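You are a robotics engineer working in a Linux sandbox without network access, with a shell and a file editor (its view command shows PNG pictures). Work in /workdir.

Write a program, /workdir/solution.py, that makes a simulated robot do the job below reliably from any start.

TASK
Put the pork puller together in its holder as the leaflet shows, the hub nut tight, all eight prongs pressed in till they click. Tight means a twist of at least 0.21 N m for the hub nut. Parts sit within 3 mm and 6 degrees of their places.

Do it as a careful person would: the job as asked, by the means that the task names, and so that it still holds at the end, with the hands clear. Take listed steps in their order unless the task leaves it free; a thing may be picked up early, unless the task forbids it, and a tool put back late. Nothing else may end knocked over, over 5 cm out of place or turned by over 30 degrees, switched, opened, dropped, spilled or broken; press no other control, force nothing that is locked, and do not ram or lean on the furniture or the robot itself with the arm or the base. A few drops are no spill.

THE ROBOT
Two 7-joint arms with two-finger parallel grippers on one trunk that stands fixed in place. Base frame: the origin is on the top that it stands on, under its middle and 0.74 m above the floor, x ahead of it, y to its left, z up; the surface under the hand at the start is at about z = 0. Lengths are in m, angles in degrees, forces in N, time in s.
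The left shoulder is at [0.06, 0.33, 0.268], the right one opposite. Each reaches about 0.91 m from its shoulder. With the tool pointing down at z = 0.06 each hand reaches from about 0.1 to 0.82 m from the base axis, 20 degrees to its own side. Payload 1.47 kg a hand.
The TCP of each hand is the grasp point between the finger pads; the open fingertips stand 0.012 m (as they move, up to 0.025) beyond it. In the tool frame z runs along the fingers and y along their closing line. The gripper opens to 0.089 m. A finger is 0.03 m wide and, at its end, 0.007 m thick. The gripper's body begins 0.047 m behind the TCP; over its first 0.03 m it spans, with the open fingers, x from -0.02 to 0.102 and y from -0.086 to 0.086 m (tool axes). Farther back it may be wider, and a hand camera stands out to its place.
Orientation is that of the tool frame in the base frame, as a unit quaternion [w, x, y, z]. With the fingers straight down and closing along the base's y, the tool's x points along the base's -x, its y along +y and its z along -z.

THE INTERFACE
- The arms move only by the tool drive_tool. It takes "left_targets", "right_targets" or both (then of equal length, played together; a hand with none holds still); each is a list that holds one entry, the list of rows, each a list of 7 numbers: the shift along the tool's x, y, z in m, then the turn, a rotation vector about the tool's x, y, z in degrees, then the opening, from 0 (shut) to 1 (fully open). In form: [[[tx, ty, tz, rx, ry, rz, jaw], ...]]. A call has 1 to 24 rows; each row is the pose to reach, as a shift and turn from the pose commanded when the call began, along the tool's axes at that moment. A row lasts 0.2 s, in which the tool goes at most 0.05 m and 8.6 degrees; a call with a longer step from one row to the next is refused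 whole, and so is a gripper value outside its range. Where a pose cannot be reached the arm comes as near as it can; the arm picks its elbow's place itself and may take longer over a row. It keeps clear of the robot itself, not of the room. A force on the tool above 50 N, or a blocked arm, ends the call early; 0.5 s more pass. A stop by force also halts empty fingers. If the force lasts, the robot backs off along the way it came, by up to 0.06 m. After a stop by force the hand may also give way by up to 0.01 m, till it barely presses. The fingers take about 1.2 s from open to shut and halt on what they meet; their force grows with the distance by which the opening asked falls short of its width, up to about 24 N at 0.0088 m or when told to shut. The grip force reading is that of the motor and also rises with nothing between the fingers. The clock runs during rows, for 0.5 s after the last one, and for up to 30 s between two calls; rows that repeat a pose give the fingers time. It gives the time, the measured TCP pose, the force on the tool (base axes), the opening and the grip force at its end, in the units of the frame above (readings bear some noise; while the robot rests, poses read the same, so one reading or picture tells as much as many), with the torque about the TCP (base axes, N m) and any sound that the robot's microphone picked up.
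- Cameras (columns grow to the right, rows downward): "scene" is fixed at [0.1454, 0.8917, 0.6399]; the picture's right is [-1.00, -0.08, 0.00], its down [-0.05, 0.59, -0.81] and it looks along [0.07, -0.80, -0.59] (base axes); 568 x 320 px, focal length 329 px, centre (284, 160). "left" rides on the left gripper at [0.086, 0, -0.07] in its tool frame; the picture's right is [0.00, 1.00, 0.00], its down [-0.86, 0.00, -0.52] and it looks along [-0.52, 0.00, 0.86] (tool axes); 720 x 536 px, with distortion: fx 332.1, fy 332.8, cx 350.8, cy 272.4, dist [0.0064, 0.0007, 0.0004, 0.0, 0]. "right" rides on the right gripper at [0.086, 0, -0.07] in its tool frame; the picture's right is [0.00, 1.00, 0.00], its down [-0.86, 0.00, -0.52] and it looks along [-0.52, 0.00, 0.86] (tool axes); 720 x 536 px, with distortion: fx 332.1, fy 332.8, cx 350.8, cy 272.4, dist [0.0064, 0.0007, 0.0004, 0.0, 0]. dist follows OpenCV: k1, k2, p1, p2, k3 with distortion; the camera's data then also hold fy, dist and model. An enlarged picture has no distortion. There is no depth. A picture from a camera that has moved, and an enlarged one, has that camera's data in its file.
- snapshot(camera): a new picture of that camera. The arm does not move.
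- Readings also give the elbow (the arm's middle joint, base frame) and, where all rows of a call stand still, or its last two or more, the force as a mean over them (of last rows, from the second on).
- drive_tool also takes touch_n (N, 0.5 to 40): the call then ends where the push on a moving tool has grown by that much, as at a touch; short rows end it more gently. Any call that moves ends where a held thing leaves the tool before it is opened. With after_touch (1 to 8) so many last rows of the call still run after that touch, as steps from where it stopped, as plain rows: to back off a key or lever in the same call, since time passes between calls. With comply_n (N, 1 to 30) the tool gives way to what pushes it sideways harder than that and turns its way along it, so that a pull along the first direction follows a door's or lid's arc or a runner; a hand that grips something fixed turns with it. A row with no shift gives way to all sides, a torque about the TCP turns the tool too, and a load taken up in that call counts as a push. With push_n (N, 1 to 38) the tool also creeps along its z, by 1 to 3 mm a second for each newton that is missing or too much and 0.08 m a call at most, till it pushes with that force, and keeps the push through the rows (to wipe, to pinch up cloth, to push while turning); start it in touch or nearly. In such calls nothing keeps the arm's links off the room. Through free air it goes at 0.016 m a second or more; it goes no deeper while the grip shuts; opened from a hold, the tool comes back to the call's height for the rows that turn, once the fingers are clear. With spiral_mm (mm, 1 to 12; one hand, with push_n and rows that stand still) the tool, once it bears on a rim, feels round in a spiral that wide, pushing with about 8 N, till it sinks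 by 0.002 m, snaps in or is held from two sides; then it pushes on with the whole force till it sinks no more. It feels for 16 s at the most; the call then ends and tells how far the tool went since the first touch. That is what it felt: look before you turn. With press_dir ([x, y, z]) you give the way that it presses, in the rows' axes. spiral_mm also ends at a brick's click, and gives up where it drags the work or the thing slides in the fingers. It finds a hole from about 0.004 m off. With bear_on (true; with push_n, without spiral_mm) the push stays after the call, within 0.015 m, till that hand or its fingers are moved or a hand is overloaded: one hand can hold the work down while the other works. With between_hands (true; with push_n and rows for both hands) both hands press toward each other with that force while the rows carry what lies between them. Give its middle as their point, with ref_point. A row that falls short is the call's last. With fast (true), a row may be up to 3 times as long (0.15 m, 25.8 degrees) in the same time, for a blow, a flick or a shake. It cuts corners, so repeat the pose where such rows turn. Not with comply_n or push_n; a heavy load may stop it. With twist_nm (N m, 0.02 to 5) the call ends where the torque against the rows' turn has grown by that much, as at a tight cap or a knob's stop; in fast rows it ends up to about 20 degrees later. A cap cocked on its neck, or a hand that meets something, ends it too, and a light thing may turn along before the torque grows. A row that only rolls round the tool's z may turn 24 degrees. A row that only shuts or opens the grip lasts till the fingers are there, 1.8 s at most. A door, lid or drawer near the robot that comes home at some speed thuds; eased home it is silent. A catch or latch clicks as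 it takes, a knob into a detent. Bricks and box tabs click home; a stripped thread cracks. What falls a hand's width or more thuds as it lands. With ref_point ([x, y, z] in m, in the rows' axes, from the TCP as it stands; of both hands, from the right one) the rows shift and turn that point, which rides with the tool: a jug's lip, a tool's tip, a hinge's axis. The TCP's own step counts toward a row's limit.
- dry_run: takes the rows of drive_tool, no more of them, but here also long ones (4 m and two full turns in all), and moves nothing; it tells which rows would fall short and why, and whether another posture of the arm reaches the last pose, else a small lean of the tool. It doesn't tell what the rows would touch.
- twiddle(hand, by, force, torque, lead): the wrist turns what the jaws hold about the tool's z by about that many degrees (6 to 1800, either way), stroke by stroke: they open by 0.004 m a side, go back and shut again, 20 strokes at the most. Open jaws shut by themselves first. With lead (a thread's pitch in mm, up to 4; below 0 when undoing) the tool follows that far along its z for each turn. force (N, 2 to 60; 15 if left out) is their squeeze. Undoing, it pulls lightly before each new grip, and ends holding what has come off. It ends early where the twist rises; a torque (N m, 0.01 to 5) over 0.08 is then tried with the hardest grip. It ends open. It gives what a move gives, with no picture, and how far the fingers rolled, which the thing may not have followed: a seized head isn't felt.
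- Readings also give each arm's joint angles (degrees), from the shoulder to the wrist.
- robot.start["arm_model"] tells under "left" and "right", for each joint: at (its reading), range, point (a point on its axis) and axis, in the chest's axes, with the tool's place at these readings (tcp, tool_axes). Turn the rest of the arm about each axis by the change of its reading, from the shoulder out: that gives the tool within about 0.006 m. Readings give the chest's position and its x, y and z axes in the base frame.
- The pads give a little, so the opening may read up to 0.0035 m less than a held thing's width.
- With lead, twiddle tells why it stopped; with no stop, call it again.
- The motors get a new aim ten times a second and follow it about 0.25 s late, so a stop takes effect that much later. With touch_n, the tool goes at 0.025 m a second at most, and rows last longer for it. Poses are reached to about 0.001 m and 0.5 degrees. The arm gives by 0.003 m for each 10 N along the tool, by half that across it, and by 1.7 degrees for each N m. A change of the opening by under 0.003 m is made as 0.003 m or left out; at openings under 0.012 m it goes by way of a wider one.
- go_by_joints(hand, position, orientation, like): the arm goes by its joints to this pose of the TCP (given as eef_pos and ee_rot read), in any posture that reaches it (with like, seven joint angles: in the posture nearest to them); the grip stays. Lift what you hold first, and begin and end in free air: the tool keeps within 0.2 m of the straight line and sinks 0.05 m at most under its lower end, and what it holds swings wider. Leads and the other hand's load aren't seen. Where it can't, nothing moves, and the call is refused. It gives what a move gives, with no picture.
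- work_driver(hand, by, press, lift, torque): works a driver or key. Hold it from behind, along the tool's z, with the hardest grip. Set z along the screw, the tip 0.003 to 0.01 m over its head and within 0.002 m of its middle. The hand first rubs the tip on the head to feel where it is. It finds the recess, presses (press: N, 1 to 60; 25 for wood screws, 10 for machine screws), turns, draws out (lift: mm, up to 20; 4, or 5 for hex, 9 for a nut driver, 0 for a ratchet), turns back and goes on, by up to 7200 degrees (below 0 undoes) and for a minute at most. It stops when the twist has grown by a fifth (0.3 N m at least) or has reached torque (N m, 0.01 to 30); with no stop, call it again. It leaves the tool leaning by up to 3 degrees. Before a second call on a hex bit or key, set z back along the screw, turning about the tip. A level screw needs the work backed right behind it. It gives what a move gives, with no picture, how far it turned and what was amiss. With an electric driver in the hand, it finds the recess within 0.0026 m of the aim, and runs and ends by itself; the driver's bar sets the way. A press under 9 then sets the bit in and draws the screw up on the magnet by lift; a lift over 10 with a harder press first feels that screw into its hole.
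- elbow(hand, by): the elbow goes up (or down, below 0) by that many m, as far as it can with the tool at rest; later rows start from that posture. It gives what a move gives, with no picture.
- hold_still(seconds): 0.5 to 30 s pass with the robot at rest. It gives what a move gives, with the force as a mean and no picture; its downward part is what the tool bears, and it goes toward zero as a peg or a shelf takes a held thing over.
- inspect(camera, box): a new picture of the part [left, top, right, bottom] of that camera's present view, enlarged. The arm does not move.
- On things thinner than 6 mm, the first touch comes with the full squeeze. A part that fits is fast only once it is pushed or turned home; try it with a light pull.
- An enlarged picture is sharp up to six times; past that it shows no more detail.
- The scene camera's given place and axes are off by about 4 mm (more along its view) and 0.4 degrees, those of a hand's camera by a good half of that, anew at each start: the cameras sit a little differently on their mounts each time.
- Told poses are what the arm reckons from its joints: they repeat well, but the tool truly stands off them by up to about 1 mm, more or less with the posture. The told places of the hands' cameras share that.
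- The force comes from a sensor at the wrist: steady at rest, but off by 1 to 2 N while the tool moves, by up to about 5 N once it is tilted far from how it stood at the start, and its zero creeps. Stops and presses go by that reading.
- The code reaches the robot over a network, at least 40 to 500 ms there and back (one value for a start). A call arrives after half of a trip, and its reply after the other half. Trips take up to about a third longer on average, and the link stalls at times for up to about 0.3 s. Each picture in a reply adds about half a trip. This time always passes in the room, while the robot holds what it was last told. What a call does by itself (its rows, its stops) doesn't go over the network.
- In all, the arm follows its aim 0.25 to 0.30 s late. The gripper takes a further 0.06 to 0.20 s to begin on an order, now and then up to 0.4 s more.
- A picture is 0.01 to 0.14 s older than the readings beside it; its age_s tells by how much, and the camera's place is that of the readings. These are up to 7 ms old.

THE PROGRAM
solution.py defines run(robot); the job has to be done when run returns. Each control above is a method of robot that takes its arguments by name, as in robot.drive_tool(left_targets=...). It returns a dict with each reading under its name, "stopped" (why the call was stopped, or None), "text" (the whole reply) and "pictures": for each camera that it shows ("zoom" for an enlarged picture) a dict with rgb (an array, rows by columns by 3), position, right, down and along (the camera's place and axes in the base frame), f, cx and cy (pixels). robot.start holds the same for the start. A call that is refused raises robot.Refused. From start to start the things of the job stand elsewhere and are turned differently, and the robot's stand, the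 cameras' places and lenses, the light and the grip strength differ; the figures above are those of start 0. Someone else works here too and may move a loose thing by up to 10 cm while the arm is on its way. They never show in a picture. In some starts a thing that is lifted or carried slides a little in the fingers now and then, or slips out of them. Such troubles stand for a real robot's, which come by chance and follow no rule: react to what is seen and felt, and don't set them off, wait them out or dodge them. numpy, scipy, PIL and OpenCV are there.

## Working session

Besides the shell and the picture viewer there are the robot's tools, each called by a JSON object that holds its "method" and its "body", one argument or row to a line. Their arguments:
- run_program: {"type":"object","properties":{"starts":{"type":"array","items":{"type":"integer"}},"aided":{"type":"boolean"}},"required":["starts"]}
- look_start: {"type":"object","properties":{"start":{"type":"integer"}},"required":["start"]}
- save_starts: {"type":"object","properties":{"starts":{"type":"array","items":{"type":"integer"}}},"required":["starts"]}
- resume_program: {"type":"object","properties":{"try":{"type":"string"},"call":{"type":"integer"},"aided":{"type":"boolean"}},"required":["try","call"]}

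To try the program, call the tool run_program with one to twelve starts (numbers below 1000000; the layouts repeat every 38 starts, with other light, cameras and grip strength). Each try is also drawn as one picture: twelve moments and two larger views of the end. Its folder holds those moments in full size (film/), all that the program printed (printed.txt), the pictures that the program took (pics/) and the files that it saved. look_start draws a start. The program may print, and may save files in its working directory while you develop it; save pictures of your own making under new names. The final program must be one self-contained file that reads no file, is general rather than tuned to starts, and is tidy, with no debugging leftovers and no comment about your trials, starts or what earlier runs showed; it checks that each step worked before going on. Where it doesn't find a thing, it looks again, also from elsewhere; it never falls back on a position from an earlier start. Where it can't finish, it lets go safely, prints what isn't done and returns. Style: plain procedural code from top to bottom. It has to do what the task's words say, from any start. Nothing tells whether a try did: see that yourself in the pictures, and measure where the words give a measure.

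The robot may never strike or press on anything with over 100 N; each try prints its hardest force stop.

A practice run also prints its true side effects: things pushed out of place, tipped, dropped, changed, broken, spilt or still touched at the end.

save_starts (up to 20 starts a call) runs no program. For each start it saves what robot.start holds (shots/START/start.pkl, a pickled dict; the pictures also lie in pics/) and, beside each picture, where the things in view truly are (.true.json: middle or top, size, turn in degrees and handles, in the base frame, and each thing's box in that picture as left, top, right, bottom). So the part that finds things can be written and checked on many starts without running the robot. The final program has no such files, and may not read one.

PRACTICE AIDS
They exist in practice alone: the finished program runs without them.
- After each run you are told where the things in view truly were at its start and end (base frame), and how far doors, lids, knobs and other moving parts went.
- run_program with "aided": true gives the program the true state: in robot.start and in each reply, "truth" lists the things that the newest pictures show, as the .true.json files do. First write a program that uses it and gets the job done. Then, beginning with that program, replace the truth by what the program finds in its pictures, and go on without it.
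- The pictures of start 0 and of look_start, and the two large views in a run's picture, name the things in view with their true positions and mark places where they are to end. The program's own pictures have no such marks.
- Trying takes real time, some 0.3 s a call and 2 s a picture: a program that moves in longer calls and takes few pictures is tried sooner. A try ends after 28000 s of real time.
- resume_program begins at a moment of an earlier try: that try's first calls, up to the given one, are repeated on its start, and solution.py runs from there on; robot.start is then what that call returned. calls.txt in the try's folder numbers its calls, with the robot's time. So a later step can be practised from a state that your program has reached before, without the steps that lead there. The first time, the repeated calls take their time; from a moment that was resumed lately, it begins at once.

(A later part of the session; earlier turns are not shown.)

```bash
cd /workdir; sed -n 1,480p src/f_task.py
```

```text
# ---------------------------------------------------------------- looking around

FURNITURE = ['leaflet', 'holder', 'rack']
LOOSE_PARTS = ['guard', 'disc', 'sleeve', 'nut']
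FAR_MERIT = 0.28
NEAR_MERIT = 0.36
TRACE = 0.16


def bodies(without=()):
    return [(SHAPES[name], pose) for name, pose in job.poses.items() if name not in without]


def loaded_rack():
    return SHAPES['rack'] + [solid for name in job.racked for solid in set_at(SHAPES[name], RACK_PLACES[name])]


def set_rack(pose):
    job.poses['rack'] = pose
    job.poses.update({name: chain(pose, standing(*np.array(RACK_PLACES[name]) * MM)) for name in job.racked})


def survey(bearings):
    views = []
    for hand in BASES:
        use(hand)
        set_fingers(hand, FULL_OPENING)
        for bearing in bearings:
            travel(hand, lookout(hand, bearing))
            views.append(with_colours(wide_view(hand)))
    return views


def recognise(names, views):
    """Notes where the views show those of the things that are missing. Of two in one place, the likelier counts."""
    found = [(name, merit, pose) for name in names if name not in job.poses
             for pose, merit in candidates(name, loaded_rack() if name == 'rack' else SHAPES[name], views, bodies())]
    for name, merit, pose in sorted(found, key=merit_of, reverse=True):
        if merit > FAR_MERIT and name not in job.poses and all(length(pose[0] - at[0]) > 0.025 for at in job.poses.values()):
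            log(f'find {name} {show(pose)} q{merit:.2f}')  #D
            job.poses[name] = pose
            if name == 'rack':
                set_rack(pose)


def find_things(names):
    """Looks the table over, again from other places if need be. Only the furniture has to be found here."""
    views = []
    for bearings in ((50, 8, -35), (70, 30, -14, -60)):
        if any(name not in job.poses for name in names):
            views += survey(bearings)
            job.sides = table_sides(views)
            recognise([name for name in names if name in FURNITURE], views)
            recognise([name for name in names if name in LOOSE_PARTS], views)
    missing = [name for name in FURNITURE if name not in job.poses]
    if missing:
        raise Setback('not found: ' + ', '.join(missing))


def in_sight(hand, tool, spots):
    """How well the hand's camera would see each of the spots with the tool at the pose."""
    mount, focal, centre, size = job.camera[hand]
    camera = chain(tool, mount)
    local = to_local(camera, spots)
    pixels = local[:, :2] / local[:, 2:] * focal + centre
    seen = ((pixels > 40) & (pixels < size - 40)).all(1)
    seen[seen] = unhidden(spots[seen], camera[0], [(finger_shape(FULL_OPENING), tool), *TRUNK, *bodies()])
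    return seen / np.maximum(length(local), 0.45)


def roomy_poses(hand, terms):
    """Those of the poses, given in the arm's terms, at which the open hand has room to spare."""
    poses = [arm_pose(hand, values) for values in terms]
    room = spare_room(hand, stacked(poses), hand_skin(FULL_OPENING), obstacles(hand))
    return [pose for pose, gaps in zip(poses, room) if gaps.min() > 8 * MM]


def look_round(spots, tried):
    """Three enlarged views from high up, chosen so that each spot shows in most of them, and from different sides.

    Their places are added to the list of those that have been tried.
    """
    options = [(hand, pose) for hand in BASES for pose in roomy_poses(hand, [
        [bearing * OUTWARD[hand], radius, 0.37, 0, lean, 0]
        for bearing in range(-60, 76, 15) for radius, lean in ((0.22, -31), (0.33, -31), (0.42, 0))])]
    sights = np.array([in_sight(hand, pose, spots) for hand, pose in options])
    eyes = np.array([chain(pose, job.camera[hand][0])[0] for hand, pose in options])
    wanted, views = np.ones(len(spots)), []
    for _ in range(3):
        novelty = np.min([np.ones(len(eyes)), *[length(eyes - eye) / 0.2 for eye in tried]], axis=0)
        best = np.argmax(sights @ wanted * novelty * [1 + 0.2 * (hand == job.hand) for hand, _ in options])
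        wanted[sights[best] > 0] *= 0.5
        tried.append(eyes[best])
        hand, pose = options[best]
        use(hand)
        set_fingers(hand, FULL_OPENING)
        travel(hand, pose)
        views.append(with_colours(close_view(hand, spots, 0.02)))
    return views


def look_closer(name, guess, grounds):
    """Measures a stray part in views of its own; tells whether it is there."""
    points = to_base(guess, skin(SHAPES[name], height_of(name) / 4))
    views = look_round(points[::len(points) // 60 + 1], [])
    log_search(name, views, guess[0])  #D
    cells = open_cells(points.mean(0), 0.03, job.poses['leaflet'])
    guesses = [guess, *likely_poses(name, views, job.poses, cells, grounds)[:4], *[flipped(name, guess)] * (name not in COLOURS)]
    pose, merit = max((fit_stray(name, guess, views, bodies()) for guess in guesses), key=merit_of)
    if merit > NEAR_MERIT:
        job.poses[name] = pose
        log_truth('found', job.hand, name)  #D
    return merit > NEAR_MERIT


def find_stray(name):
    """Searches the table and the top of the stack for a part. It may also be where it last stood, or in its seat."""
    if name not in job.lost:
        note_loss(name, seat_of(name), job.poses['holder'][0])
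    (last, places), grounds = job.lost[name], ground_heights(bodies())
    while places:
        place, tried = places[0]
        on_stack = place[2] > 0
        cells = open_cells(place, 0.085 if on_stack else 0.16, job.poses['leaflet'])
        few = tuple(cells[::len(cells) // 100 + 1].T)
        views = look_round(MAP[few] + grounds[0 if on_stack else 1][few][:, None] * UP, tried) if len(cells) else []
        del places[0]
        if not views:
            continue
        log_search(name, views, place)  #D
        guesses = [last, seat_of(name), raised(seat_of(name), 0.016), *likely_poses(name, views, job.poses, cells, grounds)]
        found = sorted((fit_stray(name, guess, views, bodies()) for guess in guesses), key=merit_of, reverse=True)
        elsewhere = [result for result in found if length(result[0][0] - found[0][0][0]) > height_of(name)]
        if any(merit > FAR_MERIT and look_closer(name, pose, grounds) for pose, merit in found[:1] + elsewhere[:1]):
            return
    raise Setback(f'the {name} is nowhere to be seen')


def wrist_sweep(hand, height):
    """Poses over the holder, or nearly so, through which the wrist can roll as far as may be."""
    bearing, radius = arm_terms(hand, job.poses['holder'])[:2]
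    sweeps = []
    for aside, above in product((0, 0.03, 0.06, 0.09), (0, 0.05)):
        reach = min(radius, 0.57) + aside * np.sign(0.38 - radius)
        poses = [arm_pose(hand, [bearing, reach, height + above, 0, 0, roll]) for roll in range(-120, 121, 10)]
        roomy = spare_room(hand, stacked(poses), hand_skin(FULL_OPENING), obstacles(hand)).min(1) > 6 * MM
        stretches = np.split(np.flatnonzero(roomy), np.flatnonzero(np.diff(np.flatnonzero(roomy)) > 1) + 1)
        sweeps += [(len(numbers) - 60 * (aside + above), [poses[k] for k in numbers]) for numbers in stretches if len(numbers)]
    return max(sweeps, key=lambda sweep: sweep[0], default=(0, []))[1]


def calibrate(hand):
    """Finds how the camera truly sits on the hand, from views of the holder with the wrist turned."""
    use(hand)
    holder, low, high = job.poses['holder'], wrist_sweep(hand, 0.11), wrist_sweep(hand, 0.22)
    views, marks, pixels = [], [], []
    for share, poses in ((0, high), (0.05, low), (0.5, low), (0.95, low), (1, high)):
        order = np.argsort(abs(np.linspace(0, 1, len(poses)) - share))
        pose = next((poses[k] for k in order if in_reach(hand, poses[k])), None)
        if pose is None or not persist(1, travel, hand, pose):
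            continue
        view = close_view(hand, holder[0], 0.085)
        seen, merit = fit([view], SHAPES['holder'], holder, [10, 10, 4, 0.5, 0.5, 3], [12, 12, 0, 0, 0, 2],
                          others=bodies(['holder']))
        if merit > 0.4:
            views.append(view)
            marks.append(to_local(seen, visible_edges(view, SHAPES['holder'], seen)[0]))
            pixels.append(project(view, to_base(seen, marks[-1])))
    if len(views) < 3:
        raise Setback(f'the {hand} camera did not get a good look at the holder')

    def solved(values):
        return (values[:3], turn(values[3:6])), shifted(holder, [*values[6:8], 0, 0, 0, values[8]], (holder[0], np.eye(3)))

    def misfit(values):
        error, place = solved(values * spread)
        moved = [SimpleNamespace(**{**vars(view), 'pose': chain(view.pose, error)}) for view in views]
        misses = [project(view, to_base(place, mark)) - seen for view, mark, seen in zip(moved, marks, pixels)]
        return np.r_[np.vstack(misses).ravel() * 0.1, values]

    spread = np.array([2.5 * MM] * 3 + [0.3] * 3 + [10 * MM, 10 * MM, 3])
    result = least_squares(misfit, np.zeros(9))
    job.mount_error[hand], place = solved(result.x * spread)
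    log(f'calibrate {hand} {(result.x * spread)[:3] / MM} {(result.x * spread)[3:6]} {show(place)} rms {10 * np.std(result.fun[:-9]):.2f}')  #D
    if job.calibrated:
        job.offset[hand] = holder[0] - place[0]
        job.aim[hand] = job.aim[hand][0] + job.offset[hand], job.aim[hand][1]
    else:
        job.poses['holder'] = place
    job.calibrated.append(hand)


# ---------------------------------------------------------------- choosing a grip

def grip_rule(lows, body, width, approach, release, entry, spins=range(0, 360, 15)):
    """In mm: heights for the fingers' lowest corner over the foot of the standing part, the stretch of the lying part that
    can be gripped, its width, the openings to come and to let go with, and how deep it goes in; then the sides to grip it from."""
    sizes = dict(lows=lows, body=body, width=width, approach=approach, release=release, entry=entry)
    return SimpleNamespace(spins=spins, **{key: np.multiply(value, MM) for key, value in sizes.items()})


GRIPS = {'shaft': grip_rule([96, 114], [60, 136], 12, 36, 36, 35.5),
         'guard': grip_rule([10], [], 32, 56, 52, 98),
         'sleeve': grip_rule([14, 22], [0, 36], 24, 44, 42, 76),
         'disc': grip_rule([11], [], 28, 37, 37, 40, range(45, 360, 90)),
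         'nut': grip_rule([4, 8], [0, 18], 28, 48, 42, 9.5),
         **{name: grip_rule([20, 32], [0, 43], 12, 32, 22, 10) for name in PRONGS[:4]},
         **{name: grip_rule([30, 52], [0, 65], 12, 32, 22, 10) for name in PRONGS[4:]}}
SEATS = {'shaft': 16 * MM, 'guard': 74 * MM, 'sleeve': 96 * MM, 'disc': 132 * MM, 'nut': 162.5 * MM}
STEPS = [*SEATS, *PRONGS]
NUT_DOWN = 156 * MM


def seat_of(name):
    """The pose that the part takes when it is put in its place."""
    if name in PRONGS:
        kind, _, number = name.split()
        return chain(job.poses['disc'], standing(*np.array([*SOCKETS[kind][int(number) - 1], 6]) * MM))
    base = job.poses['holder'][0] if name == 'shaft' else to_base(job.poses['shaft'], UP * height_of('shaft'))
    return standing(*base[:2], SEATS[name], yaw_of(job.poses['holder']))


def set_disc(pose):
    job.poses['disc'] = pose
    job.poses.update({name: seat_of(name) for name in PRONGS if name in job.placed})


def spun(pose, spin):
    return chain(pose, standing(0, 0, 0, spin))


def tool_on(name, lean, low, depth=None):
    """The tool's pose in the part's frame. With a depth, the fingers reach only so far past a lying part's axis."""
    axes, cos, sin = turn([0, lean, 0]) * [1, -1, -1], np.cos(np.radians(lean)), abs(np.sin(np.radians(lean)))
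    past = 10 * MM * sin if depth is None else depth - 16 * MM * cos
    return np.array([-np.sign(lean) * past, 0, low + 16 * MM * sin]) - axes[:, 2] * fingertip(GRIPS[name].width), axes


def cross_grips(name):
    """Grips across a lying part from either end, with the pads' deepest corner anywhere along it.

    Only with the tool halfway between upright and level can the part then be stood on the table.
    """
    (start, end), middle, radius, grips = GRIPS[name].body, height_of(name) / 2, GRIPS[name].width / 2, []
    for corner, lean, depth in product(np.arange(start + 2 * MM, end + 0.025, 7 * MM), (88, -88, 74, -74, 60, -60, 45, -45),
                                       np.unique(np.round([radius - 0.8 * MM, radius - 3 * MM, radius / 2], 4))):
        slope = abs(np.radians(lean))
        held = np.clip([corner - min(depth * np.tan(slope), 0.032), corner + depth / np.tan(slope)], start, end)
        if np.ptp(held) > 4 * MM:
            tool, cost = tool_on(name, lean, corner - 0.032 * np.sin(slope), depth), 0.04 / depth + 0.06 / np.ptp(held)
            bonus = 18 * (abs(lean) == 45 and corner > 0.022 and name != 'shaft')
            grips += [(cost + 150 * abs(held.mean() - middle) - bonus, tool),
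                      (cost + 150 * abs(start + end - held.mean() - middle) - bonus * (name == 'sleeve'),
                       chain(((start + end) * UP, turn([180, 0, 0])), tool))]
    return grips


def end_grips(name):
    """Grips from end to end of a lying part, for one that has rolled against something."""
    height = height_of(name)
    return [(8 + 40 / depth + abs(offset) / 2, (np.array([fingertip(height) - depth * MM, offset * MM, height / 2]),
                                                turn([0, -90, 0]) @ turn(UP * side)))
            for side, offset, depth in product((-90, 90), (0, 6, -6, 11, -11, 14, -14), (2.5, 4.5, 9))]


def grip_styles(name, to_seat):
    """Ways to hold the part as it now rests: a cost and the tool's pose on it, by the width that it has there."""
    rule, tilt = GRIPS[name], tilt_of(job.poses[name])
    styles, lying = {rule.width: []}, tilt > 30 and len(rule.body)
    if tilt < 70 or not lying:
        styles[rule.width] += [(8 * k + max(lean / 3, -lean / 2), tool_on(name, lean, low))
                               for k, low in enumerate(rule.lows if name in job.lost else rule.lows[:1])
                               for lean in (0, 10, 20, 30, 40, -12, -24, -35, -45, -58)]
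    if lying and (name == 'shaft' or not to_seat):
        styles[rule.width] += cross_grips(name)
    if lying and not to_seat and height_of(name) < 0.08:
        styles[height_of(name)] = end_grips(name)
    return {width: grips for width, grips in styles.items() if grips}


def drawn_back(name):
    """A part that lies, or stands close under the stack, is drawn out along the fingers. All else goes straight up."""
    pose = job.poses[name]
    gaps = [distance(shape, to_local(place, pose[0])) for shape, place, _ in eaves(name)]
    return tilt_of(pose) > 30 or (pose[0][2] < 0.0125 and min(gaps, default=1) < 0.03)


def way_out(axes, back):
    """Two shifts by which the tool leaves a grip: up between its fingers, then back or on up."""
    across = axes[..., 1]
    up = unit(UP - across * across[..., 2:])
    return (0.012 * up, 0.012 * up - 0.06 * axes[..., 2]) if back else (0.04 * up, 0.07 * up)


def way_into_open(name):
    """The level shift that takes the lifted part out from under the stack."""
    points = to_base(raised(job.poses[name], 0.012), skin(SHAPES[name], 6 * MM))
    shifts = [(unit((points.mean(0) - job.poses['holder'][0]) * [1, 1, 0]) * step, np.eye(3)) for step in np.arange(0, 0.1, 0.005)]
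    return shifts[(gaps_left(stacked(shifts), points, eaves(name)) > 3 * MM).all(1).argmax()][0]


def awkwardness(hand, poses, points, things, back=False, leeway=0):
    """How tight things are for the tool at each of the poses and on its way out; endless where it doesn't fit."""
    places, axes = poses
    room, (first, last) = np.full((len(places), len(things) + 1), ROOMY), way_out(axes, back)
    room[:, -1] = np.where(axes[:, 2, 2] < -0.05, np.minimum(arm_posture(hand, poses)[0], ROOMY), -1)
    for shift, cloud in ((0, points[::29]), (0, points), (first, points), ((first + last) / 2, points), (last, points)):
        fits = (room.min(1) > -leeway) & (room[:, -1] > 0)
        room[fits] = np.minimum(room[fits], spare_room(hand, ((places + shift)[fits], axes[fits]), cloud, things))
    costs = 10 * ((1 - room / ROOMY) ** 2).sum(1) - 8 / MM * np.minimum(room.min(1), 0)
    for place, failed in (pose for owner, pose in job.mishaps if owner == hand):
        likeness = np.maximum((axes * failed).sum((1, 2)) - 2.4, 0) / 0.6
        costs += (length(places - place) < 0.15) * (3 + 12 * likeness)
    return np.where((room.min(1) > -leeway) & (room[:, -1] > 0), costs, np.inf)


def pick_costs(name, hand, tools, points, leeway):
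    """How awkward it is to take the part with the tool at each of the poses, and to bring it out into the open."""
    back, out, things = drawn_back(name), way_into_open(name), obstacles(hand, [name])
    costs = awkwardness(hand, tools, points, things, back, leeway)
    fits = np.flatnonzero(costs < np.inf)
    places, axes = tools[0][fits], tools[1][fits]
    near, far = way_out(axes, back)
    blocked = (gaps_left((places + far * back, axes), points, eaves(name)) < 0).any(1)
    for shift in (near, far) if out.any() else ():
        blocked |= spare_room(hand, (places + shift + out, axes), points, things).min(1) < -leeway
    costs[fits[blocked]] = np.inf
    return costs


def put_costs(name, hand, tools, points, on_shaft, leeway=0):
    return awkwardness(hand, tools, points, obstacles(hand, [*STEPS[:STEPS.index(name)] * on_shaft, name]), leeway=leeway)


def grip_plans(name, seat):
    """Plans to take the part, those with most room first. If it is only to be moved aside, they may be tight."""
    rule, here, plans = GRIPS[name], job.poses[name], []
    spins = np.array(rule.spins) + (round(heading(here[1][2])) if tilt_of(here) > 30 and name != 'disc' else 0)
    barred = np.where((spins - spins[:, None]) % 90 * (name in KEYED), np.inf, 0)
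    for hand, (width, grips) in product(BASES, grip_styles(name, bool(seat)).items()):
        picks, puts = ([chain(part, tool) for (_, tool), part in product(grips, [spun(pose, spin) for spin in spins])]
                       for pose in (here, seat or here))
        reach = length(here[0] - BASES[hand]) ** 2 + length((seat or here)[0] - BASES[hand]) ** 2
        costs = np.array([[cost + 5 * reach] * len(spins) for cost, _ in grips])[:, :, None] + barred
        if seat:
            points = hand_skin(rule.release, width)
            costs += put_costs(name, hand, stacked(puts), points, name in SEATS).reshape(len(grips), 1, -1)
        put_spins, costs = costs.argmin(2).ravel(), costs.min(2).ravel()
        for extra, play in [(0, rule.approach - rule.width), (5, 7 * MM)][:1 + (name in job.lost)]:
            opening = min(width + play, FULL_OPENING)
            totals = costs + extra + pick_costs(name, hand, stacked(picks), hand_skin(opening, width), 0 if seat else 1.3 * MM)
            plans += [SimpleNamespace(cost=totals[k], hand=hand, width=width, opening=opening, tool=picks[k],
                                      on_part=chain(inverse(here), picks[k]), at_seat=puts[k - k % len(spins) + put_spins[k]])
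                      for k in np.flatnonzero(totals < np.inf)]
    return sorted(plans, key=lambda plan: plan.cost)


def choose_grip(name, seat=None):
    """The best plan that the robot itself finds in reach, or None."""
    plans = grip_plans(name, seat)
    for count, plan in enumerate(plans[:40]):
        use(plan.hand)
        if in_reach(plan.hand, plan.tool) and (not seat or in_reach(plan.hand, plan.at_seat)):
            log_plan(name, seat, plan, count, len(plans))  #D
            return plan
    log(f'no plan of {len(plans)}')  #D
    return None


def choose_place(hand, places, opening, extras=0):
    """Of the places for the held part, the number of the one at which the hand has most room; or None."""
    tools = [chain(place, inverse(job.grip)) for place in places]
    on_shaft = bool(length((places[0][0] - job.poses['holder'][0])[:2]) < 0.02)
    costs = put_costs(job.held, hand, stacked(tools), hand_skin(opening, job.width), on_shaft, 1.5 * MM) + extras
    return next((k for k in np.argsort(costs)[:24] if costs[k] < np.inf and in_reach(hand, tools[k])), None)


# ---------------------------------------------------------------- taking a part

def lose(name):
    """Forgets where a thing was, and gives up the attempt."""
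    pose = job.poses.pop(name)
    for carried in job.racked if name == 'rack' else ():
        del job.poses[carried]
    job.racked = [other for other in job.racked if other != name]
    job.placed = [other for other in job.placed if other != name]
    note_loss(name, pose, pose[0])
    raise mishap(f'the {name} is not where it was')


def shows_countersink(view, pose):
    """The nut's thread starts only at the countersunk end of its bore, which belongs at the bottom."""
    return fit([view], [turned([(5.25, 18)])], pose, [0.25, 0.25, 0.25, 0, 0, 0])[1] > FAR_MERIT


def spot_part(hand, name, search):
    """Measures the part where it is thought to rest, with the rack if it stands in that."""
    pose = job.poses[name]
    ends = ends_of(name, pose)
    if name in job.racked:
        view = close_view(hand, ends, 0.03 + search * MM)
        ranges = [search, search, 0, 0, 0, search / 4]
        rack, merit = fit([view], loaded_rack(), job.poses['rack'], ranges, ranges, (pose[0], np.eye(3)),
                          bodies(['rack', *job.racked]))
        if merit < FAR_MERIT:
            lose('rack')
        set_rack(rack)
        if fit([view], SHAPES[name], job.poses[name], [0.3, 0.3, 0.3, 0.3, 0.3, 0], others=bodies([name]))[1] < TRACE:
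            lose(name)
        return
    view = close_view(hand, ends, radius_of(name) + (search + 4) * MM)
    askew = tilt_of(pose) > 0.1
    spin = search / 2 * (name == 'disc' or tilt_of(pose) > 30)
    spread, ranges = [search, search, 0.5, askew, askew, spin], [search, search, 0, 0, 0, spin]
    seen, merit = fit([view], SHAPES[name], pose, spread, ranges, (ends.mean(0), np.eye(3)), bodies([name]))
    if name in PRONGS and tilt_of(pose) > 30:
        other, other_merit = fit([view], SHAPES[name], flipped(name, seen), [3, 3, 0.5, 1, 1, 2], [4, 4, 0, 0, 0, 2],
                                 (ends.mean(0), np.eye(3)), bodies([name]))
        if other_merit > max(merit + 0.08, NEAR_MERIT):
            job.poses[name] = other
            raise Setback(f'the {name} lies the other way round')
    if merit < (NEAR_MERIT if name in COLOURS else FAR_MERIT):
        lose(name)
    job.poses[name] = seen
    if name == 'nut' and tilt_of(seen) < 30 and shows_countersink(view, seen):
        job.poses[name] = flipped(name, seen)
        raise Setback('the nut stands upside down')


def shut_on(name, plan):
    """With the open fingers round the part, measures it once more and grips it."""
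    hand = plan.hand
    spot_part(hand, name, 3)
    tool = chain(job.poses[name], plan.on_part)
    if length(tool[0] - measured(hand)[0]) > 0.8 * MM:
        trim(hand, tool, to_base(tool, 0.02 * UP))
    set_fingers(hand, 0)
    job.width, job.opening = opening_of(hand), plan.opening
    if not (5 * MM if name in PRONGS else plan.width - 3.5 * MM) < job.width < plan.width + 3.5 * MM:
        raise mishap(f'the fingers did not close on the {name}')
    job.held, job.origin, job.taken_at, job.trips = name, job.poses.pop(name), measured(hand), 0
    job.grip = chain(inverse(measured(hand)), job.origin)
    job.grip[0][1] -= ends_of(name, job.grip)[:, 1].mean()
    job.racked = [other for other in job.racked if other != name]
    log_truth('gripped', hand, name)  #D


def take(name, plan):
    """Grips the part and brings it out into the open. Where that fails, the hand comes out by the same way."""
    hand, shifts = plan.hand, way_out(plan.tool[1], drawn_back(name))
    set_fingers(hand, plan.opening)
    travel(hand, (plan.tool[0] + shifts[1], plan.tool[1]))
    spot_part(hand, name, 12)
    tool = chain(job.poses[name], plan.on_part)
    if pick_costs(name, hand, stacked([tool]), hand_skin(plan.opening, plan.width), 1.6 * MM)[0] == np.inf:
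        raise Setback(f'the {name} needs another grip')
    (near, far), out = ((tool[0] + shift, tool[1]) for shift in shifts), way_into_open(name)
    trim(hand, far, to_base(far, 0.02 * UP))
    try:
        if not drive(hand, [near, tool], touch_n=4) and length(measured(hand)[0] - tool[0]) > 2 * MM:
            raise mishap(f'the fingers did not get down to the {name}')
        shut_on(name, plan)
        drive(hand, [near], touch_n=15)
        if opening_of(hand) < job.width - 1.5 * MM:
            set_down(hand)
            note_loss(name, job.poses.pop(name), job.origin[0])
            raise mishap(f'the {name} slid through the fingers')
        drive(hand, [(place + out, axes) for place, axes in [near] * bool(out.any()) + [far]], touch_n=15)
    except Setback:
        set_fingers(hand, plan.opening)
        for pose in (near, far):
            drive(hand, [pose], touch_n=6)
        raise


def set_down(hand):
    """Lowers the held part, which is over the place where it is to be left, till it rests, and lets go."""
    name = job.held
    drive(hand, [raised(chain(job.origin, inverse(job.grip)), -1 * MM)], touch_n=3)
```

```bash
cd /workdir; sed -n 481,1021p src/f_task.py
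```

```text
    job.held, job.poses[name] = None, job.origin
    set_fingers(hand, job.opening)


def openness(spots, without=()):
    """How far each spot is from the things that hinder a hand, and from the table's edges."""
    gaps = [distance(shape, to_local(pose, spots)) for shape, pose in bodies(without)]
    gaps += [spots[..., 0] - 0.08, spots[..., 1] - job.sides[0] - 0.03, job.sides[1] - spots[..., 1] - 0.03]
    gaps += [length((spots - place)[..., :2]) - 0.12 for place in (*BASES.values(), 0, job.poses['holder'][0])]
    return np.min(gaps, axis=0)


def free_spots(name, hand):
    """Places on the table in easy reach, with room all round and near where the held part was; and their costs."""
    spots = np.array([(x, y, 0.02) for x in np.arange(0.18, 0.47, 0.04) for y in np.arange(-0.6, 0.61, 0.04)])
    spots = spots[length(spots - BASES[hand]) < 0.56]
    gaps = openness(spots) - max(radius_of(name), height_of(name) / 2)
    costs, best = 15 * length(spots - job.origin[0]) - 150 * np.minimum(gaps, 0.08), []
    for k in np.argsort(costs):
        if gaps[k] > 0.02 and len(best) < 10 and all(length(spots[k] - spots[other]) > 0.06 for other in best):
            best.append(k)
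    return spots[best], costs[best]


def standing_up_costs(name, hand, places):
    """How awkward it would be to take the part from where it lies at each of the places, so as to stand it up."""
    costs, low = [], max(height_of(name) / 2 - 0.022, 0)
    for lean, roll in ((45, 180), (-45, 0)):
        level = [(pose[0], turn(UP * heading(pose[1][:, 2])) @ turn([0, 90, 0]) @ turn(UP * roll)) for pose in places]
        tools = stacked([chain(pose, tool_on(name, lean, low, 3 * MM)) for pose in level])
        costs.append(awkwardness(hand, tools, hand_skin(GRIPS[name].approach, GRIPS[name].width), obstacles(hand), True))
    return np.min([*costs, np.full(len(places), 60)], axis=0)


def resting_place(name, hand):
    """Where to leave the held part: upright on a free spot, else lying there, else back where it was taken."""
    flat, lying = laid_flat(name, job.origin), tilt_of(job.origin) > 45
    flat = spun((flat[0] - ends_of(name, flat).mean(0) * [1, 1, 0], flat[1]), heading(flat[1][2]) - heading(-job.grip[1][2]))
    spots, costs = free_spots(name, hand)
    for rest in [standing(0, 0)] * (name != 'shaft') + [flat] * bool(lying):
        lift = max(0.8 * MM - lowest_finger(chain(rest, inverse(job.grip)), job.width), 0)
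        places = [chain(standing(*spot[:2], lift, yaw), rest) for spot in spots for yaw in range(0, 360, 15)]
        if places and (rest is flat or lift < radius_of(name) / 3):
            extras = np.repeat(costs, 24) + (standing_up_costs(name, hand, places) if rest is flat else 0)
            best = choose_place(hand, places, job.opening, extras)
            if best is not None:
                return places[best], lift
    return chain(job.taken_at, job.grip), 0


def lay_aside(hand):
    name = job.held
    if name == 'sleeve' and job.grip[1][2, 2] > 0.3:
        job.grip = flipped(name, job.grip)
    job.origin, lift = resting_place(name, hand)
    log(f'aside {name} to {show(job.origin)} axis {job.origin[1][:, 2]} lift {lift / MM:.1f}')  #D
    travel(hand, raised(chain(job.origin, inverse(job.grip)), 0.025))
    set_down(hand)
    job.poses[name] = raised(job.origin, -lift)
    drive(hand, [raised(job.aim[hand], 0.06)])


def shove_cost(name, shift):
    """A shove should take the part into the open, without running it into something."""
    lines = np.linspace(*ends_of(name, job.poses[name]), 9) + shift * np.linspace(0.1, 1, 10)[:, None, None]
    gaps = np.min([distance(shape, to_local(pose, lines)) for shape, pose in bodies([name]) + TRUNK], axis=0)
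    blocked = np.maximum.accumulate(gaps.min(1) < 2 * MM).mean()
    return 40 * blocked - 500 * np.minimum(openness(lines[-1] * [1, 1, 0] + 0.05 * UP, [name]), 0.06).mean()


def nudge_plans(name, hand, way):
    """Plans to shove the part this way with the shut fingertips: the cost, and the tool's poses at the start and the end.

    The face that meets the part has to be steep, or it would jam it against the ground.
    """
    ends, points, radius = ends_of(name, job.poses[name]), hand_skin(0), GRIPS[name].width / 2
    axes = np.array([turn(UP * azimuth) @ turn([0, tilt, 0]) @ turn(UP * roll) * [1, -1, -1]
                     for azimuth, tilt, roll in product(range(0, 360, 15), (10, 22, 31, 38, 45), range(0, 360, 90))])
    axes = axes[abs(axes[:, :, 2] @ way + 0.14) < 0.42]
    tips = skin(finger_shape(0)[:2], 1.5 * MM) @ axes.transpose(0, 2, 1)
    lowest = np.array([[*tip[tip[:, 2] < tip[:, 2].min() + 6 * MM, :2].mean(0), tip[:, 2].min()] for tip in tips])
    marks = np.linspace(*ends, 7)[1:-1]
    if abs(unit(ends[1] - ends[0]) @ way) > 0.5:
        marks = ends[np.argmin(ends @ way)] + np.outer([0, 6, -6], np.cross(way, UP)) * MM
    spots = np.array([mark - way * (radius + back * MM) + UP * (rise * MM - radius * length(job.poses[name][1][:2, 2]))
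                      for mark, back, rise in product(marks, (4, 9, 20), (1.8, 6.5))])
    starts = (spots[:, None] - lowest).reshape(-1, 3), np.tile(axes, (len(spots), 1, 1))
    costs = awkwardness(hand, starts, points, obstacles(hand), True, 1 * MM) / 3 + np.repeat([0, 6] * (len(spots) // 2), len(axes))
    best, plans = np.argsort(costs)[:min(np.isfinite(costs).sum(), 300)], []
    starts, costs = (starts[0][best], starts[1][best]), costs[best]
    for travel_length in (0.03, 0.05, 0.07, 0.095):
        shift = way * travel_length
        costs = costs + awkwardness(hand, (starts[0] + shift, starts[1]), points, obstacles(hand, [name]), True, 1 * MM) / 20
        plans += [(costs[k] + shove_cost(name, shift - 0.01 * way), hand, (starts[0][k], starts[1][k]), shift)
                  for k in np.argsort(costs)[:3] if costs[k] < np.inf]
    return plans


def all_nudges(name):
    """The part is slid along its axis or rolled across it."""
    along = heading(job.poses[name][1][:, 2])
    ways = [np.array([*around(1, along + angle), 0]) for angle in range(0, 360, 90)]
    return sorted((plan for hand, way in product(BASES, ways) for plan in nudge_plans(name, hand, way)), key=lambda plan: plan[0])


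def nudge(name):
    """Shoves a part that the fingers cannot get round. It then has to be looked for again."""
    for cost, hand, start, shift in all_nudges(name):
        use(hand)
        end = start[0] + shift, start[1]
        if in_reach(hand, start) and in_reach(hand, end):
            break
    else:
        raise Setback(f'no way to reach the {name}')
    log(f'nudge {name} cost {cost:.1f} {hand} from {show(start)} by {(end[0] - start[0]) / MM}')  #D
    near, far = way_out(start[1], True)
    set_fingers(hand, 0)
    travel(hand, (start[0] + far, start[1]))
    if drive(hand, [(start[0] + near, start[1]), start], touch_n=4) or length(measured(hand)[0] - start[0]) < 3 * MM:
        drive(hand, [end], touch_n=4)
    place = job.aim[hand][0]
    drive(hand, [(place + shift + unit(start[0] - end[0]) * 3 * MM, start[1]) for shift in (0, near, far)], touch_n=8)
    job.poses[name] = job.poses[name][0] + (place - start[0]) * [1, 1, 0], job.poses[name][1]
    lose(name)


def move_aside(name):
    if not job.held:
        plan = choose_grip(name)
        if plan is None or plan.cost > 80:
            nudge(name)
        take(name, plan)
    spot_held(job.hand, held_view(job.hand))
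    lay_aside(job.hand)


def hemmed_in(name):
    """Tells whether it would be much harder to get at the part once those before it are on the holder."""
    real = dict(job.poses)
    for earlier in STEPS[:STEPS.index(name)]:
        job.poses[earlier] = seat_of(earlier)
    seat = seat_of(name)
    later, job.poses = grip_plans(name, seat), real
    now = grip_plans(name, seat)
    return not later or bool(now) and later[0].cost > now[0].cost + 7


def make_room(name):
    """Moves the part aside if the growing stack would hem it in."""
    if not job.held and name not in job.poses:
        find_stray(name)
    if job.held or hemmed_in(name):
        move_aside(name)


# ---------------------------------------------------------------- putting a part in

def pad_frame(tool, part):
    """A frame in the middle of where the pads bear on the part, with z along the part and y across the fingers."""
    axis = to_local(tool, np.linspace(*ends_of(job.held, part), 80))
    outside = distance([block((-16, 16), (-9, 9), (-5, 25))], axis)
    across, along = tool[1][:, 1], part[1][:, 2]
    return to_base(tool, axis[outside <= outside.min()].mean(0)), np.c_[np.cross(across, along), across, along]


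def spot_held(hand, view):
    """Measures how the held part now sits in the fingers. It may have slid down or swung, unless held by its ends."""
    name, tool = job.held, measured(hand)
    if abs(job.grip[1][1, 2]) > 0.7:
        return
    part, twist = chain(tool, job.grip), 3 * (name == 'disc')
    pads, lay = pad_frame(tool, part), tilt_of(job.origin) > 30
    pose, merit = fit([view], SHAPES[name], part, [1.2, 0.8, 1.2, 0.5, 1, twist], [2, 1.5, 2, 0, 2, twist], pads, bodies())
    slides = [(raised(part, -slide * MM), [0.4, 0.8, 3, 0.5, 2, twist], [0, 1.5, 8, 0, 8, twist]) for slide in (6, 20, 34)]
    swings = [(shifted(part, np.array([0, 0, 0, 0, swing, 0]), pads), [1.5, 0.8, 3, 0.5, 3, twist], [0, 1.5, 5, 0, 3, twist])
              for swing in range(-48, 49, 6)]
    for tries in (slides, swings):
        other, other_merit = max((fit([view], SHAPES[name], start, spread, search, (pads[0], pad_frame(tool, start)[1]), bodies())
                                  for start, spread, search in tries), key=merit_of)
        if other_merit > max(merit + 0.08, NEAR_MERIT):
            pose, merit = other, other_merit
        if merit > FAR_MERIT and not lay:
            break
    log_slide(part, pose, pads, merit)  #D
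    if merit > FAR_MERIT:
        job.grip = chain(inverse(tool), pose)


def spot_square(hand, view):
    """Measures how the square end of the held shaft is turned."""
    part = chain(measured(hand), job.grip)
    seen, merit = fit_roll([view], 'shaft', part, bodies())
    if merit > fit([view], SHAPES['shaft'], part, [0.5, 0.5, 0, 0, 0, 0], None, part, bodies())[1] + 0.02:
        roll = yaw_of(chain(inverse(part), seen))
        job.grip, job.origin = spun(job.grip, roll), spun(job.origin, roll)
        log(f'   roll {roll:.1f}')  #D


def held_view(hand, points=()):
    name, part = job.held, chain(measured(hand), job.grip)
    return close_view(hand, [*ends_of(name, part), *points], max(radius_of(name) + 2 * MM, 0.025))


def spot_seat(hand, view, name):
    """Measures the holder, the shaft's tip or the disc anew, whichever is to take the part."""
    base = 'holder' if name == 'shaft' else 'disc' if name in PRONGS else 'shaft'
    others = bodies([base]) + [(SHAPES[name], chain(measured(hand), job.grip))]
    frame = (seat_of(name)[0] + UP * GRIPS[name].entry, np.eye(3))
    spread = [1.5, 1.5, 0.7, 0, 0, 0.2] if base == 'holder' else [1.5, 1.5, 0.7, 0.3, 0.3, 1.5 * (base == 'disc')]
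    pose, merit = fit([view], SHAPES[base], job.poses[base], spread, [3, 3, 0, 0, 0, 0], frame, others)
    if base != 'disc':
        if merit > NEAR_MERIT:
            job.poses[base] = pose
        return
    if merit < NEAR_MERIT:
        pose, merit = max((fit([view], SHAPES[base], spun(job.poses[base], yaw), [2, 2, 0.7, 0, 0, 5], [3, 3, 0, 0, 0, 6],
                               others=others) for yaw in range(-40, 41, 10)), key=merit_of)
    if merit < NEAR_MERIT:
        raise Setback(f'the socket for the {name} cannot be made out')
    set_disc(pose)


def push(hand, force, shifts=np.zeros((5, 3)), **options):
    """Pushes straight down with the force while the tool goes through the shifts."""
    axes = job.aim[hand][1]
    rows = [[*np.round(shift @ axes, 6).tolist(), 0, 0, 0, job.jaw[hand]] for shift in shifts]
    note_reply(job.robot.drive_tool(**{hand + '_targets': [rows]}, push_n=force, press_dir=(-UP @ axes).tolist(), **options))
    log(f'   push {force} {show(measured(hand))} F{job.reading[hand + "_ft_force"]} {job.heard}')  #D
    job.aim[hand] = measured(hand)
    check_hold(hand)


def feel_for_hole(hand):
    """Feels round under a light push; tells whether the held part is then in a hole."""
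    push(hand, 6, spiral_mm=3)
    return clicked() or 'two sides' in (job.reading['stopped'] or '')


def clicked():
    return any('snap' in sound or 'click' in sound for sound in job.heard)


def press_home(hand, forces):
    """Presses on a prong, harder and harder and rocking it a little, till it clicks; then eases off.

    Under load the arm bends away from its base, so it is led toward the base by as much.
    """
    inward = (BASES[hand] - job.aim[hand][0]) * [1, 1, 0]
    lead = 0.17 * MM * np.outer([0.25, 0.5, 0.75, 1, 1], inward / length(inward))
    loops = [(*around(1.2 * MM * (1 + k // 8), 45 * k), 0) for k in range(16)] + [(0, 0, 0)] * 2
    last = 0
    for force in forces:
        if not clicked():
            push(hand, force, lead * (force - last))
            last = force
        if not clicked():
            push(hand, force, np.array(loops))
    push(hand, 1, -lead * last)


def set_upright(name, hand):
    """Leads a clicked prong back to its place over the holder, since the shaft tilts and turns in its play."""
    holder, disc = job.poses['holder'], job.poses['disc']
    askew = wrap(yaw_of(disc) - yaw_of(holder), 90)
    set_disc(standing(*holder[0][:2], disc[0][2], yaw_of(disc) - askew * (abs(askew) < 5)))
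    shift = (seat_of(name)[0] - chain(measured(hand), job.grip)[0]) * [1, 1, 0]
    log(f'   upright {shift / MM}')  #D
    if length(shift) < 5 * MM:
        drive(hand, [(job.aim[hand][0] + shift, job.aim[hand][1])])


def put(name, hand):
    """Carries the held part to its place, sets it in, and lets go.

    The guard slides the last bit by itself, as the hand would meet the shaft's tip.
    """
    rule, short = GRIPS[name], 24 * MM if name == 'guard' else 0
    unsure = name == 'shaft' and name in job.lost

    def tool_at(height):
        return chain(chain(seat_of(name), standing(0, 0, height, spin)), inverse(job.grip))

    def is_in():
        depth = rule.entry - to_local(seat_of(name), chain(measured(hand), job.grip)[0])[2]
        log(f'   depth {depth / MM:.1f} of {rule.entry / MM:.1f}')  #D
        return depth > max(rule.entry - short - 6 * MM, 5 * MM)

    view = held_view(hand, [chain(measured(hand), job.grip)[0] - 0.03 * UP])
    spot_held(hand, view)
    if unsure:
        spot_square(hand, view)
    spins = range(0, 360, 90 if name in KEYED else 15)
    best = choose_place(hand, [spun(seat_of(name), spin) for spin in spins], rule.release)
    job.trips += 1
    if best is None or job.trips > 3:
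        lay_aside(hand)
        raise Setback(f'the {name} cannot be put in as it is held')
    spin = spins[best]
    travel(hand, tool_at(rule.entry + 0.03))
    for twist in (0, 6, -12):
        mouth = seat_of(name)[0] + UP * rule.entry
        view = held_view(hand, [mouth])
        spot_held(hand, view)
        if name not in ('guard', 'disc'):
            spot_seat(hand, view, name)
        spin += twist * unsure
        log_truth('above', hand, name)  #D
        trim(hand, tool_at(rule.entry + 4 * MM), mouth)
        drive(hand, [tool_at(short or -2 * MM)], touch_n=4)
        if not is_in():
            feel_for_hole(hand)
        if is_in() and name in PRONGS:
            press_home(hand, [15])
        if is_in() and (name not in PRONGS or clicked() or feel_for_hole(hand)):
            break
        drive(hand, [tool_at(rule.entry + 0.03)])
    else:
        lay_aside(hand)
        raise mishap(f'the {name} does not go in')
    if job.reading[hand + '_ft_force'][2] > 4:
        push(hand, 1)
    if name in PRONGS and clicked():
        set_upright(name, hand)
    job.held, job.poses[name] = None, seat_of(name)
    set_fingers(hand, rule.release)
    top = job.poses[name][0][2] + max(height_of(name), rule.entry)
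    drive(hand, [raised(job.aim[hand], top + 0.012 - lowest_finger(job.aim[hand], rule.release))])


def measure_seated(name, hand, heights=(0,)):
    """Measures a placed part, trying it so many mm higher; returns its pose, or None if it isn't there."""
    pose = job.poses[name]
    ends = to_base(pose, [0 * UP, (height_of(name) + max(heights) * MM) * UP])
    view = close_view(hand, ends, max(radius_of(name) + 2 * MM, 0.03))
    spin = 3 * (name == 'disc')
    seen, merit = max((fit([view], SHAPES[name], raised(pose, height * MM), [0.5, 0.5, 3, 0.5, 0.5, spin],
                           [0, 0, 8, 0, 0, spin], others=bodies([name])) for height in heights), key=merit_of)
    log_truth('placed', hand, name)  #D
    return seen if merit > NEAR_MERIT else None


def check_seat(name, hand):
    """Makes sure that the part is down on its seat; if it hangs above that, it is to be taken again."""
    seen = measure_seated(name, hand, (0, 14, 28))
    if seen is None:
        lose(name)
    if seen[0][2] > SEATS[name] + 3 * MM:
        job.poses[name] = seen
        raise Setback(f'the {name} has not gone down to its seat')
    if name == 'disc':
        job.poses[name] = standing(*job.poses[name][0], yaw_of(seen))


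def fell_into_place(name):
    """Tells whether a part that was lost has come to rest in its seat, and notes it there if so."""
    pose, seat = job.poses[name], seat_of(name)
    off, askew = pose[0] - seat[0], name == 'disc' and abs(wrap(yaw_of(pose) - yaw_of(seat), 90)) > 3
    if length(off[:2]) > 4 * MM or off[2] > 5 * MM or tilt_of(pose) > 10 or askew:
        return False
    job.poses[name] = standing(*seat[0], yaw_of(pose)) if name == 'disc' else seat
    return True


# ---------------------------------------------------------------- making it fast

def onto_nut(hand):
    """Brings the open fingers round the nut, upright and with the wrist in the middle of its range."""
    def tool_at(height):
        return arm_pose(hand, [*arm_terms(hand, raised(chain(job.poses['nut'], tool_on('nut', 0, GRIPS['nut'].lows[0])), height))[:5], 0])

    set_fingers(hand, GRIPS['nut'].release)
    travel(hand, tool_at(0.025))
    seen = measure_seated('nut', hand)
    if seen is None:
        lose('nut')
    job.poses['nut'] = standing(*seen[0])
    trim(hand, tool_at(0.025), seen[0] + 0.025 * UP)
    if not drive(hand, [tool_at(0)], touch_n=4):
        raise Setback('the fingers did not get down to the nut')


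def off_nut(hand):
    job.aim[hand] = measured(hand)
    set_fingers(hand, GRIPS['nut'].release)
    drive(hand, [raised(job.aim[hand], 0.03)])


def stands_twist(hand):
    """Turns the nut on with the hardest grip, and tells whether it stands a good deal more than is asked."""
    set_fingers(hand, 0)
    rows = [[0, 0, 0, 0, 0, 1.5 * k, 0] for k in range(1, 25)]
    note_reply(job.robot.drive_tool(**{hand + '_targets': [rows]}, twist_nm=0.26))
    return 'torque grew' in (job.reading['stopped'] or '')


def tighten(hand):
    """Runs the nut down and tightens it. Where it binds before it is down, it is backed off and started again."""
    stopped = False
    for _ in range(9):
        onto_nut(hand)
        down = job.poses['nut'][0][2] < NUT_DOWN + 2 * MM
        if stopped and down and stands_twist(hand):
            off_nut(hand)
            return
        if stopped and not down:
            note_reply(job.robot.twiddle(hand=hand, by=-200, force=24, lead=-1.25))
            stopped = False
        else:
            note_reply(job.robot.twiddle(hand=hand, by=1800, force=15, torque=0.3, lead=1.25))
            stopped = bool(job.reading['stopped'])
        log('   twiddle ' + job.reading['text'].split('fingers rolled')[-1].replace('\n', ' ') + show(measured(hand)))  #D
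        off_nut(hand)
    raise Setback('the nut does not get tight')


def press_tip(name, hand):
    """Presses a prong that stands in its socket home with the shut fingertips."""
    top = to_base(job.poses[name], UP * height_of(name))
    goal = top + 0.025 * UP, arm_pose(hand, arm_terms(hand, measured(hand)) * [1, 1, 1, 0, 0, 1])[1]
    travel(hand, raised(goal, 0.015))
    set_fingers(hand, 0)
    trim(hand, raised(goal, 0.008), top + 0.008 * UP)
    if drive(hand, [raised(goal, -0.004)], touch_n=3):
        lose(name)
    press_home(hand, [18, 26, 34])
    drive(hand, [raised(job.aim[hand], 0.02)])
    if not clicked():
        raise Setback(f'the {name} did not click')


# ---------------------------------------------------------------- the job

PATIENCE = 1500


def pick_up(name):
    """Takes the part so that it can be put in; if it rests badly for that, moves it aside first."""
    for _ in range(4):
        plan = choose_grip(name, seat_of(name))
        if plan:
            take(name, plan)
            return
        move_aside(name)
    raise Setback(f'no way to put in the {name}')


def fit_part(name):
    """Does what is left to do for the part."""
    if name not in job.placed and not job.held:
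        if name not in job.poses and name in job.racked:
            find_things(['rack'])
        if name not in job.poses:
            find_stray(name)
        if not fell_into_place(name):
            job.heard = []
            pick_up(name)
    if job.held:
        put(name, job.hand)
        if name not in PRONGS:
            check_seat(name, job.hand)
    job.placed.append(name)
    job.mishaps = []
    if name == 'nut':
        tighten(job.hand)
    if name in PRONGS and not clicked():
        press_tip(name, job.hand)


def get_ready():
    for hand in BASES:
        drive(hand, [raised(job.aim[hand], 0.38 - job.aim[hand][0][2])])
    for hand in BASES:
        reset_arm(hand)
    find_things(FURNITURE + LOOSE_PARTS)
    for hand in ('right', 'left'):
        if hand not in job.calibrated:
            calibrate(hand)


def back_off():
    """Lets go of anything but the part that is being carried, and lifts the hand."""
    hand = job.hand
    if not job.held and job.jaw[hand] == 0:
        set_fingers(hand, opening_of(hand) + 0.012)
    job.aim[hand] = measured(hand)
    drive(hand, [raised(job.aim[hand], np.clip(0.37 - job.aim[hand][0][2], 0, 0.06))], touch_n=10)


def persist(tries, action, *arguments):
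    """Does the action, afresh after each setback but not for ever; tells whether it came through."""
    deadline = job.reading['time_s'] + PATIENCE
    for attempt in range(tries):
        if job.reading['time_s'] > deadline:
            break
        try:
            if attempt:
                back_off()
            action(*arguments)
            return True
        except (Setback, job.robot.Refused) as trouble:
            print(f'Setback: {trouble}')
            log(f'SETBACK {trouble}')  #D
    return False


def leave():
    """Puts back what may still be held, and takes both hands clear."""
    if job.held:
        lay_aside(job.hand)
    back_off()
    for hand in sorted(BASES, key=lambda hand: hand != job.hand):
        park(hand)


def begin(robot):
    job.robot, job.reading, job.heard, job.mishaps = robot, robot.start, [], []
    job.poses, job.racked, job.calibrated, job.placed = {}, list(RACK_PLACES), [], []
    job.held, job.hand, job.goal, job.lost, job.sides = None, 'left', None, {}, (0, 0)
    job.offset = {hand: np.zeros(3) for hand in BASES}
    job.mount_error = {hand: standing(0, 0) for hand in BASES}
    job.jaw = {hand: 1 for hand in BASES}
    job.aim = {hand: measured(hand) for hand in BASES}
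    job.camera = {}
    for hand in BASES:
        picture = robot.start['pictures'][hand]
        job.camera[hand] = (chain(inverse(measured(hand)), told_camera(picture)), picture['f'],
                            (picture['cx'], picture['cy']), np.array(picture['rgb'].shape[1::-1]))


def run(robot):
    begin(robot)
    undone = list(STEPS)
    undone = [name for name in undone if name not in job.placed]  #D
    if persist(3, get_ready):
        for name in ('sleeve', 'disc', 'nut'):
            persist(4, make_room, name)
        while undone and persist(16, fit_part, undone[0]):
            undone.pop(0)
    if not persist(3, leave):
        print('Not done: taking the hands clear')
    print('Not done: ' + ', '.join(undone) if undone else 'The pork puller is together: nut tight, eight prongs clicked in.')
```

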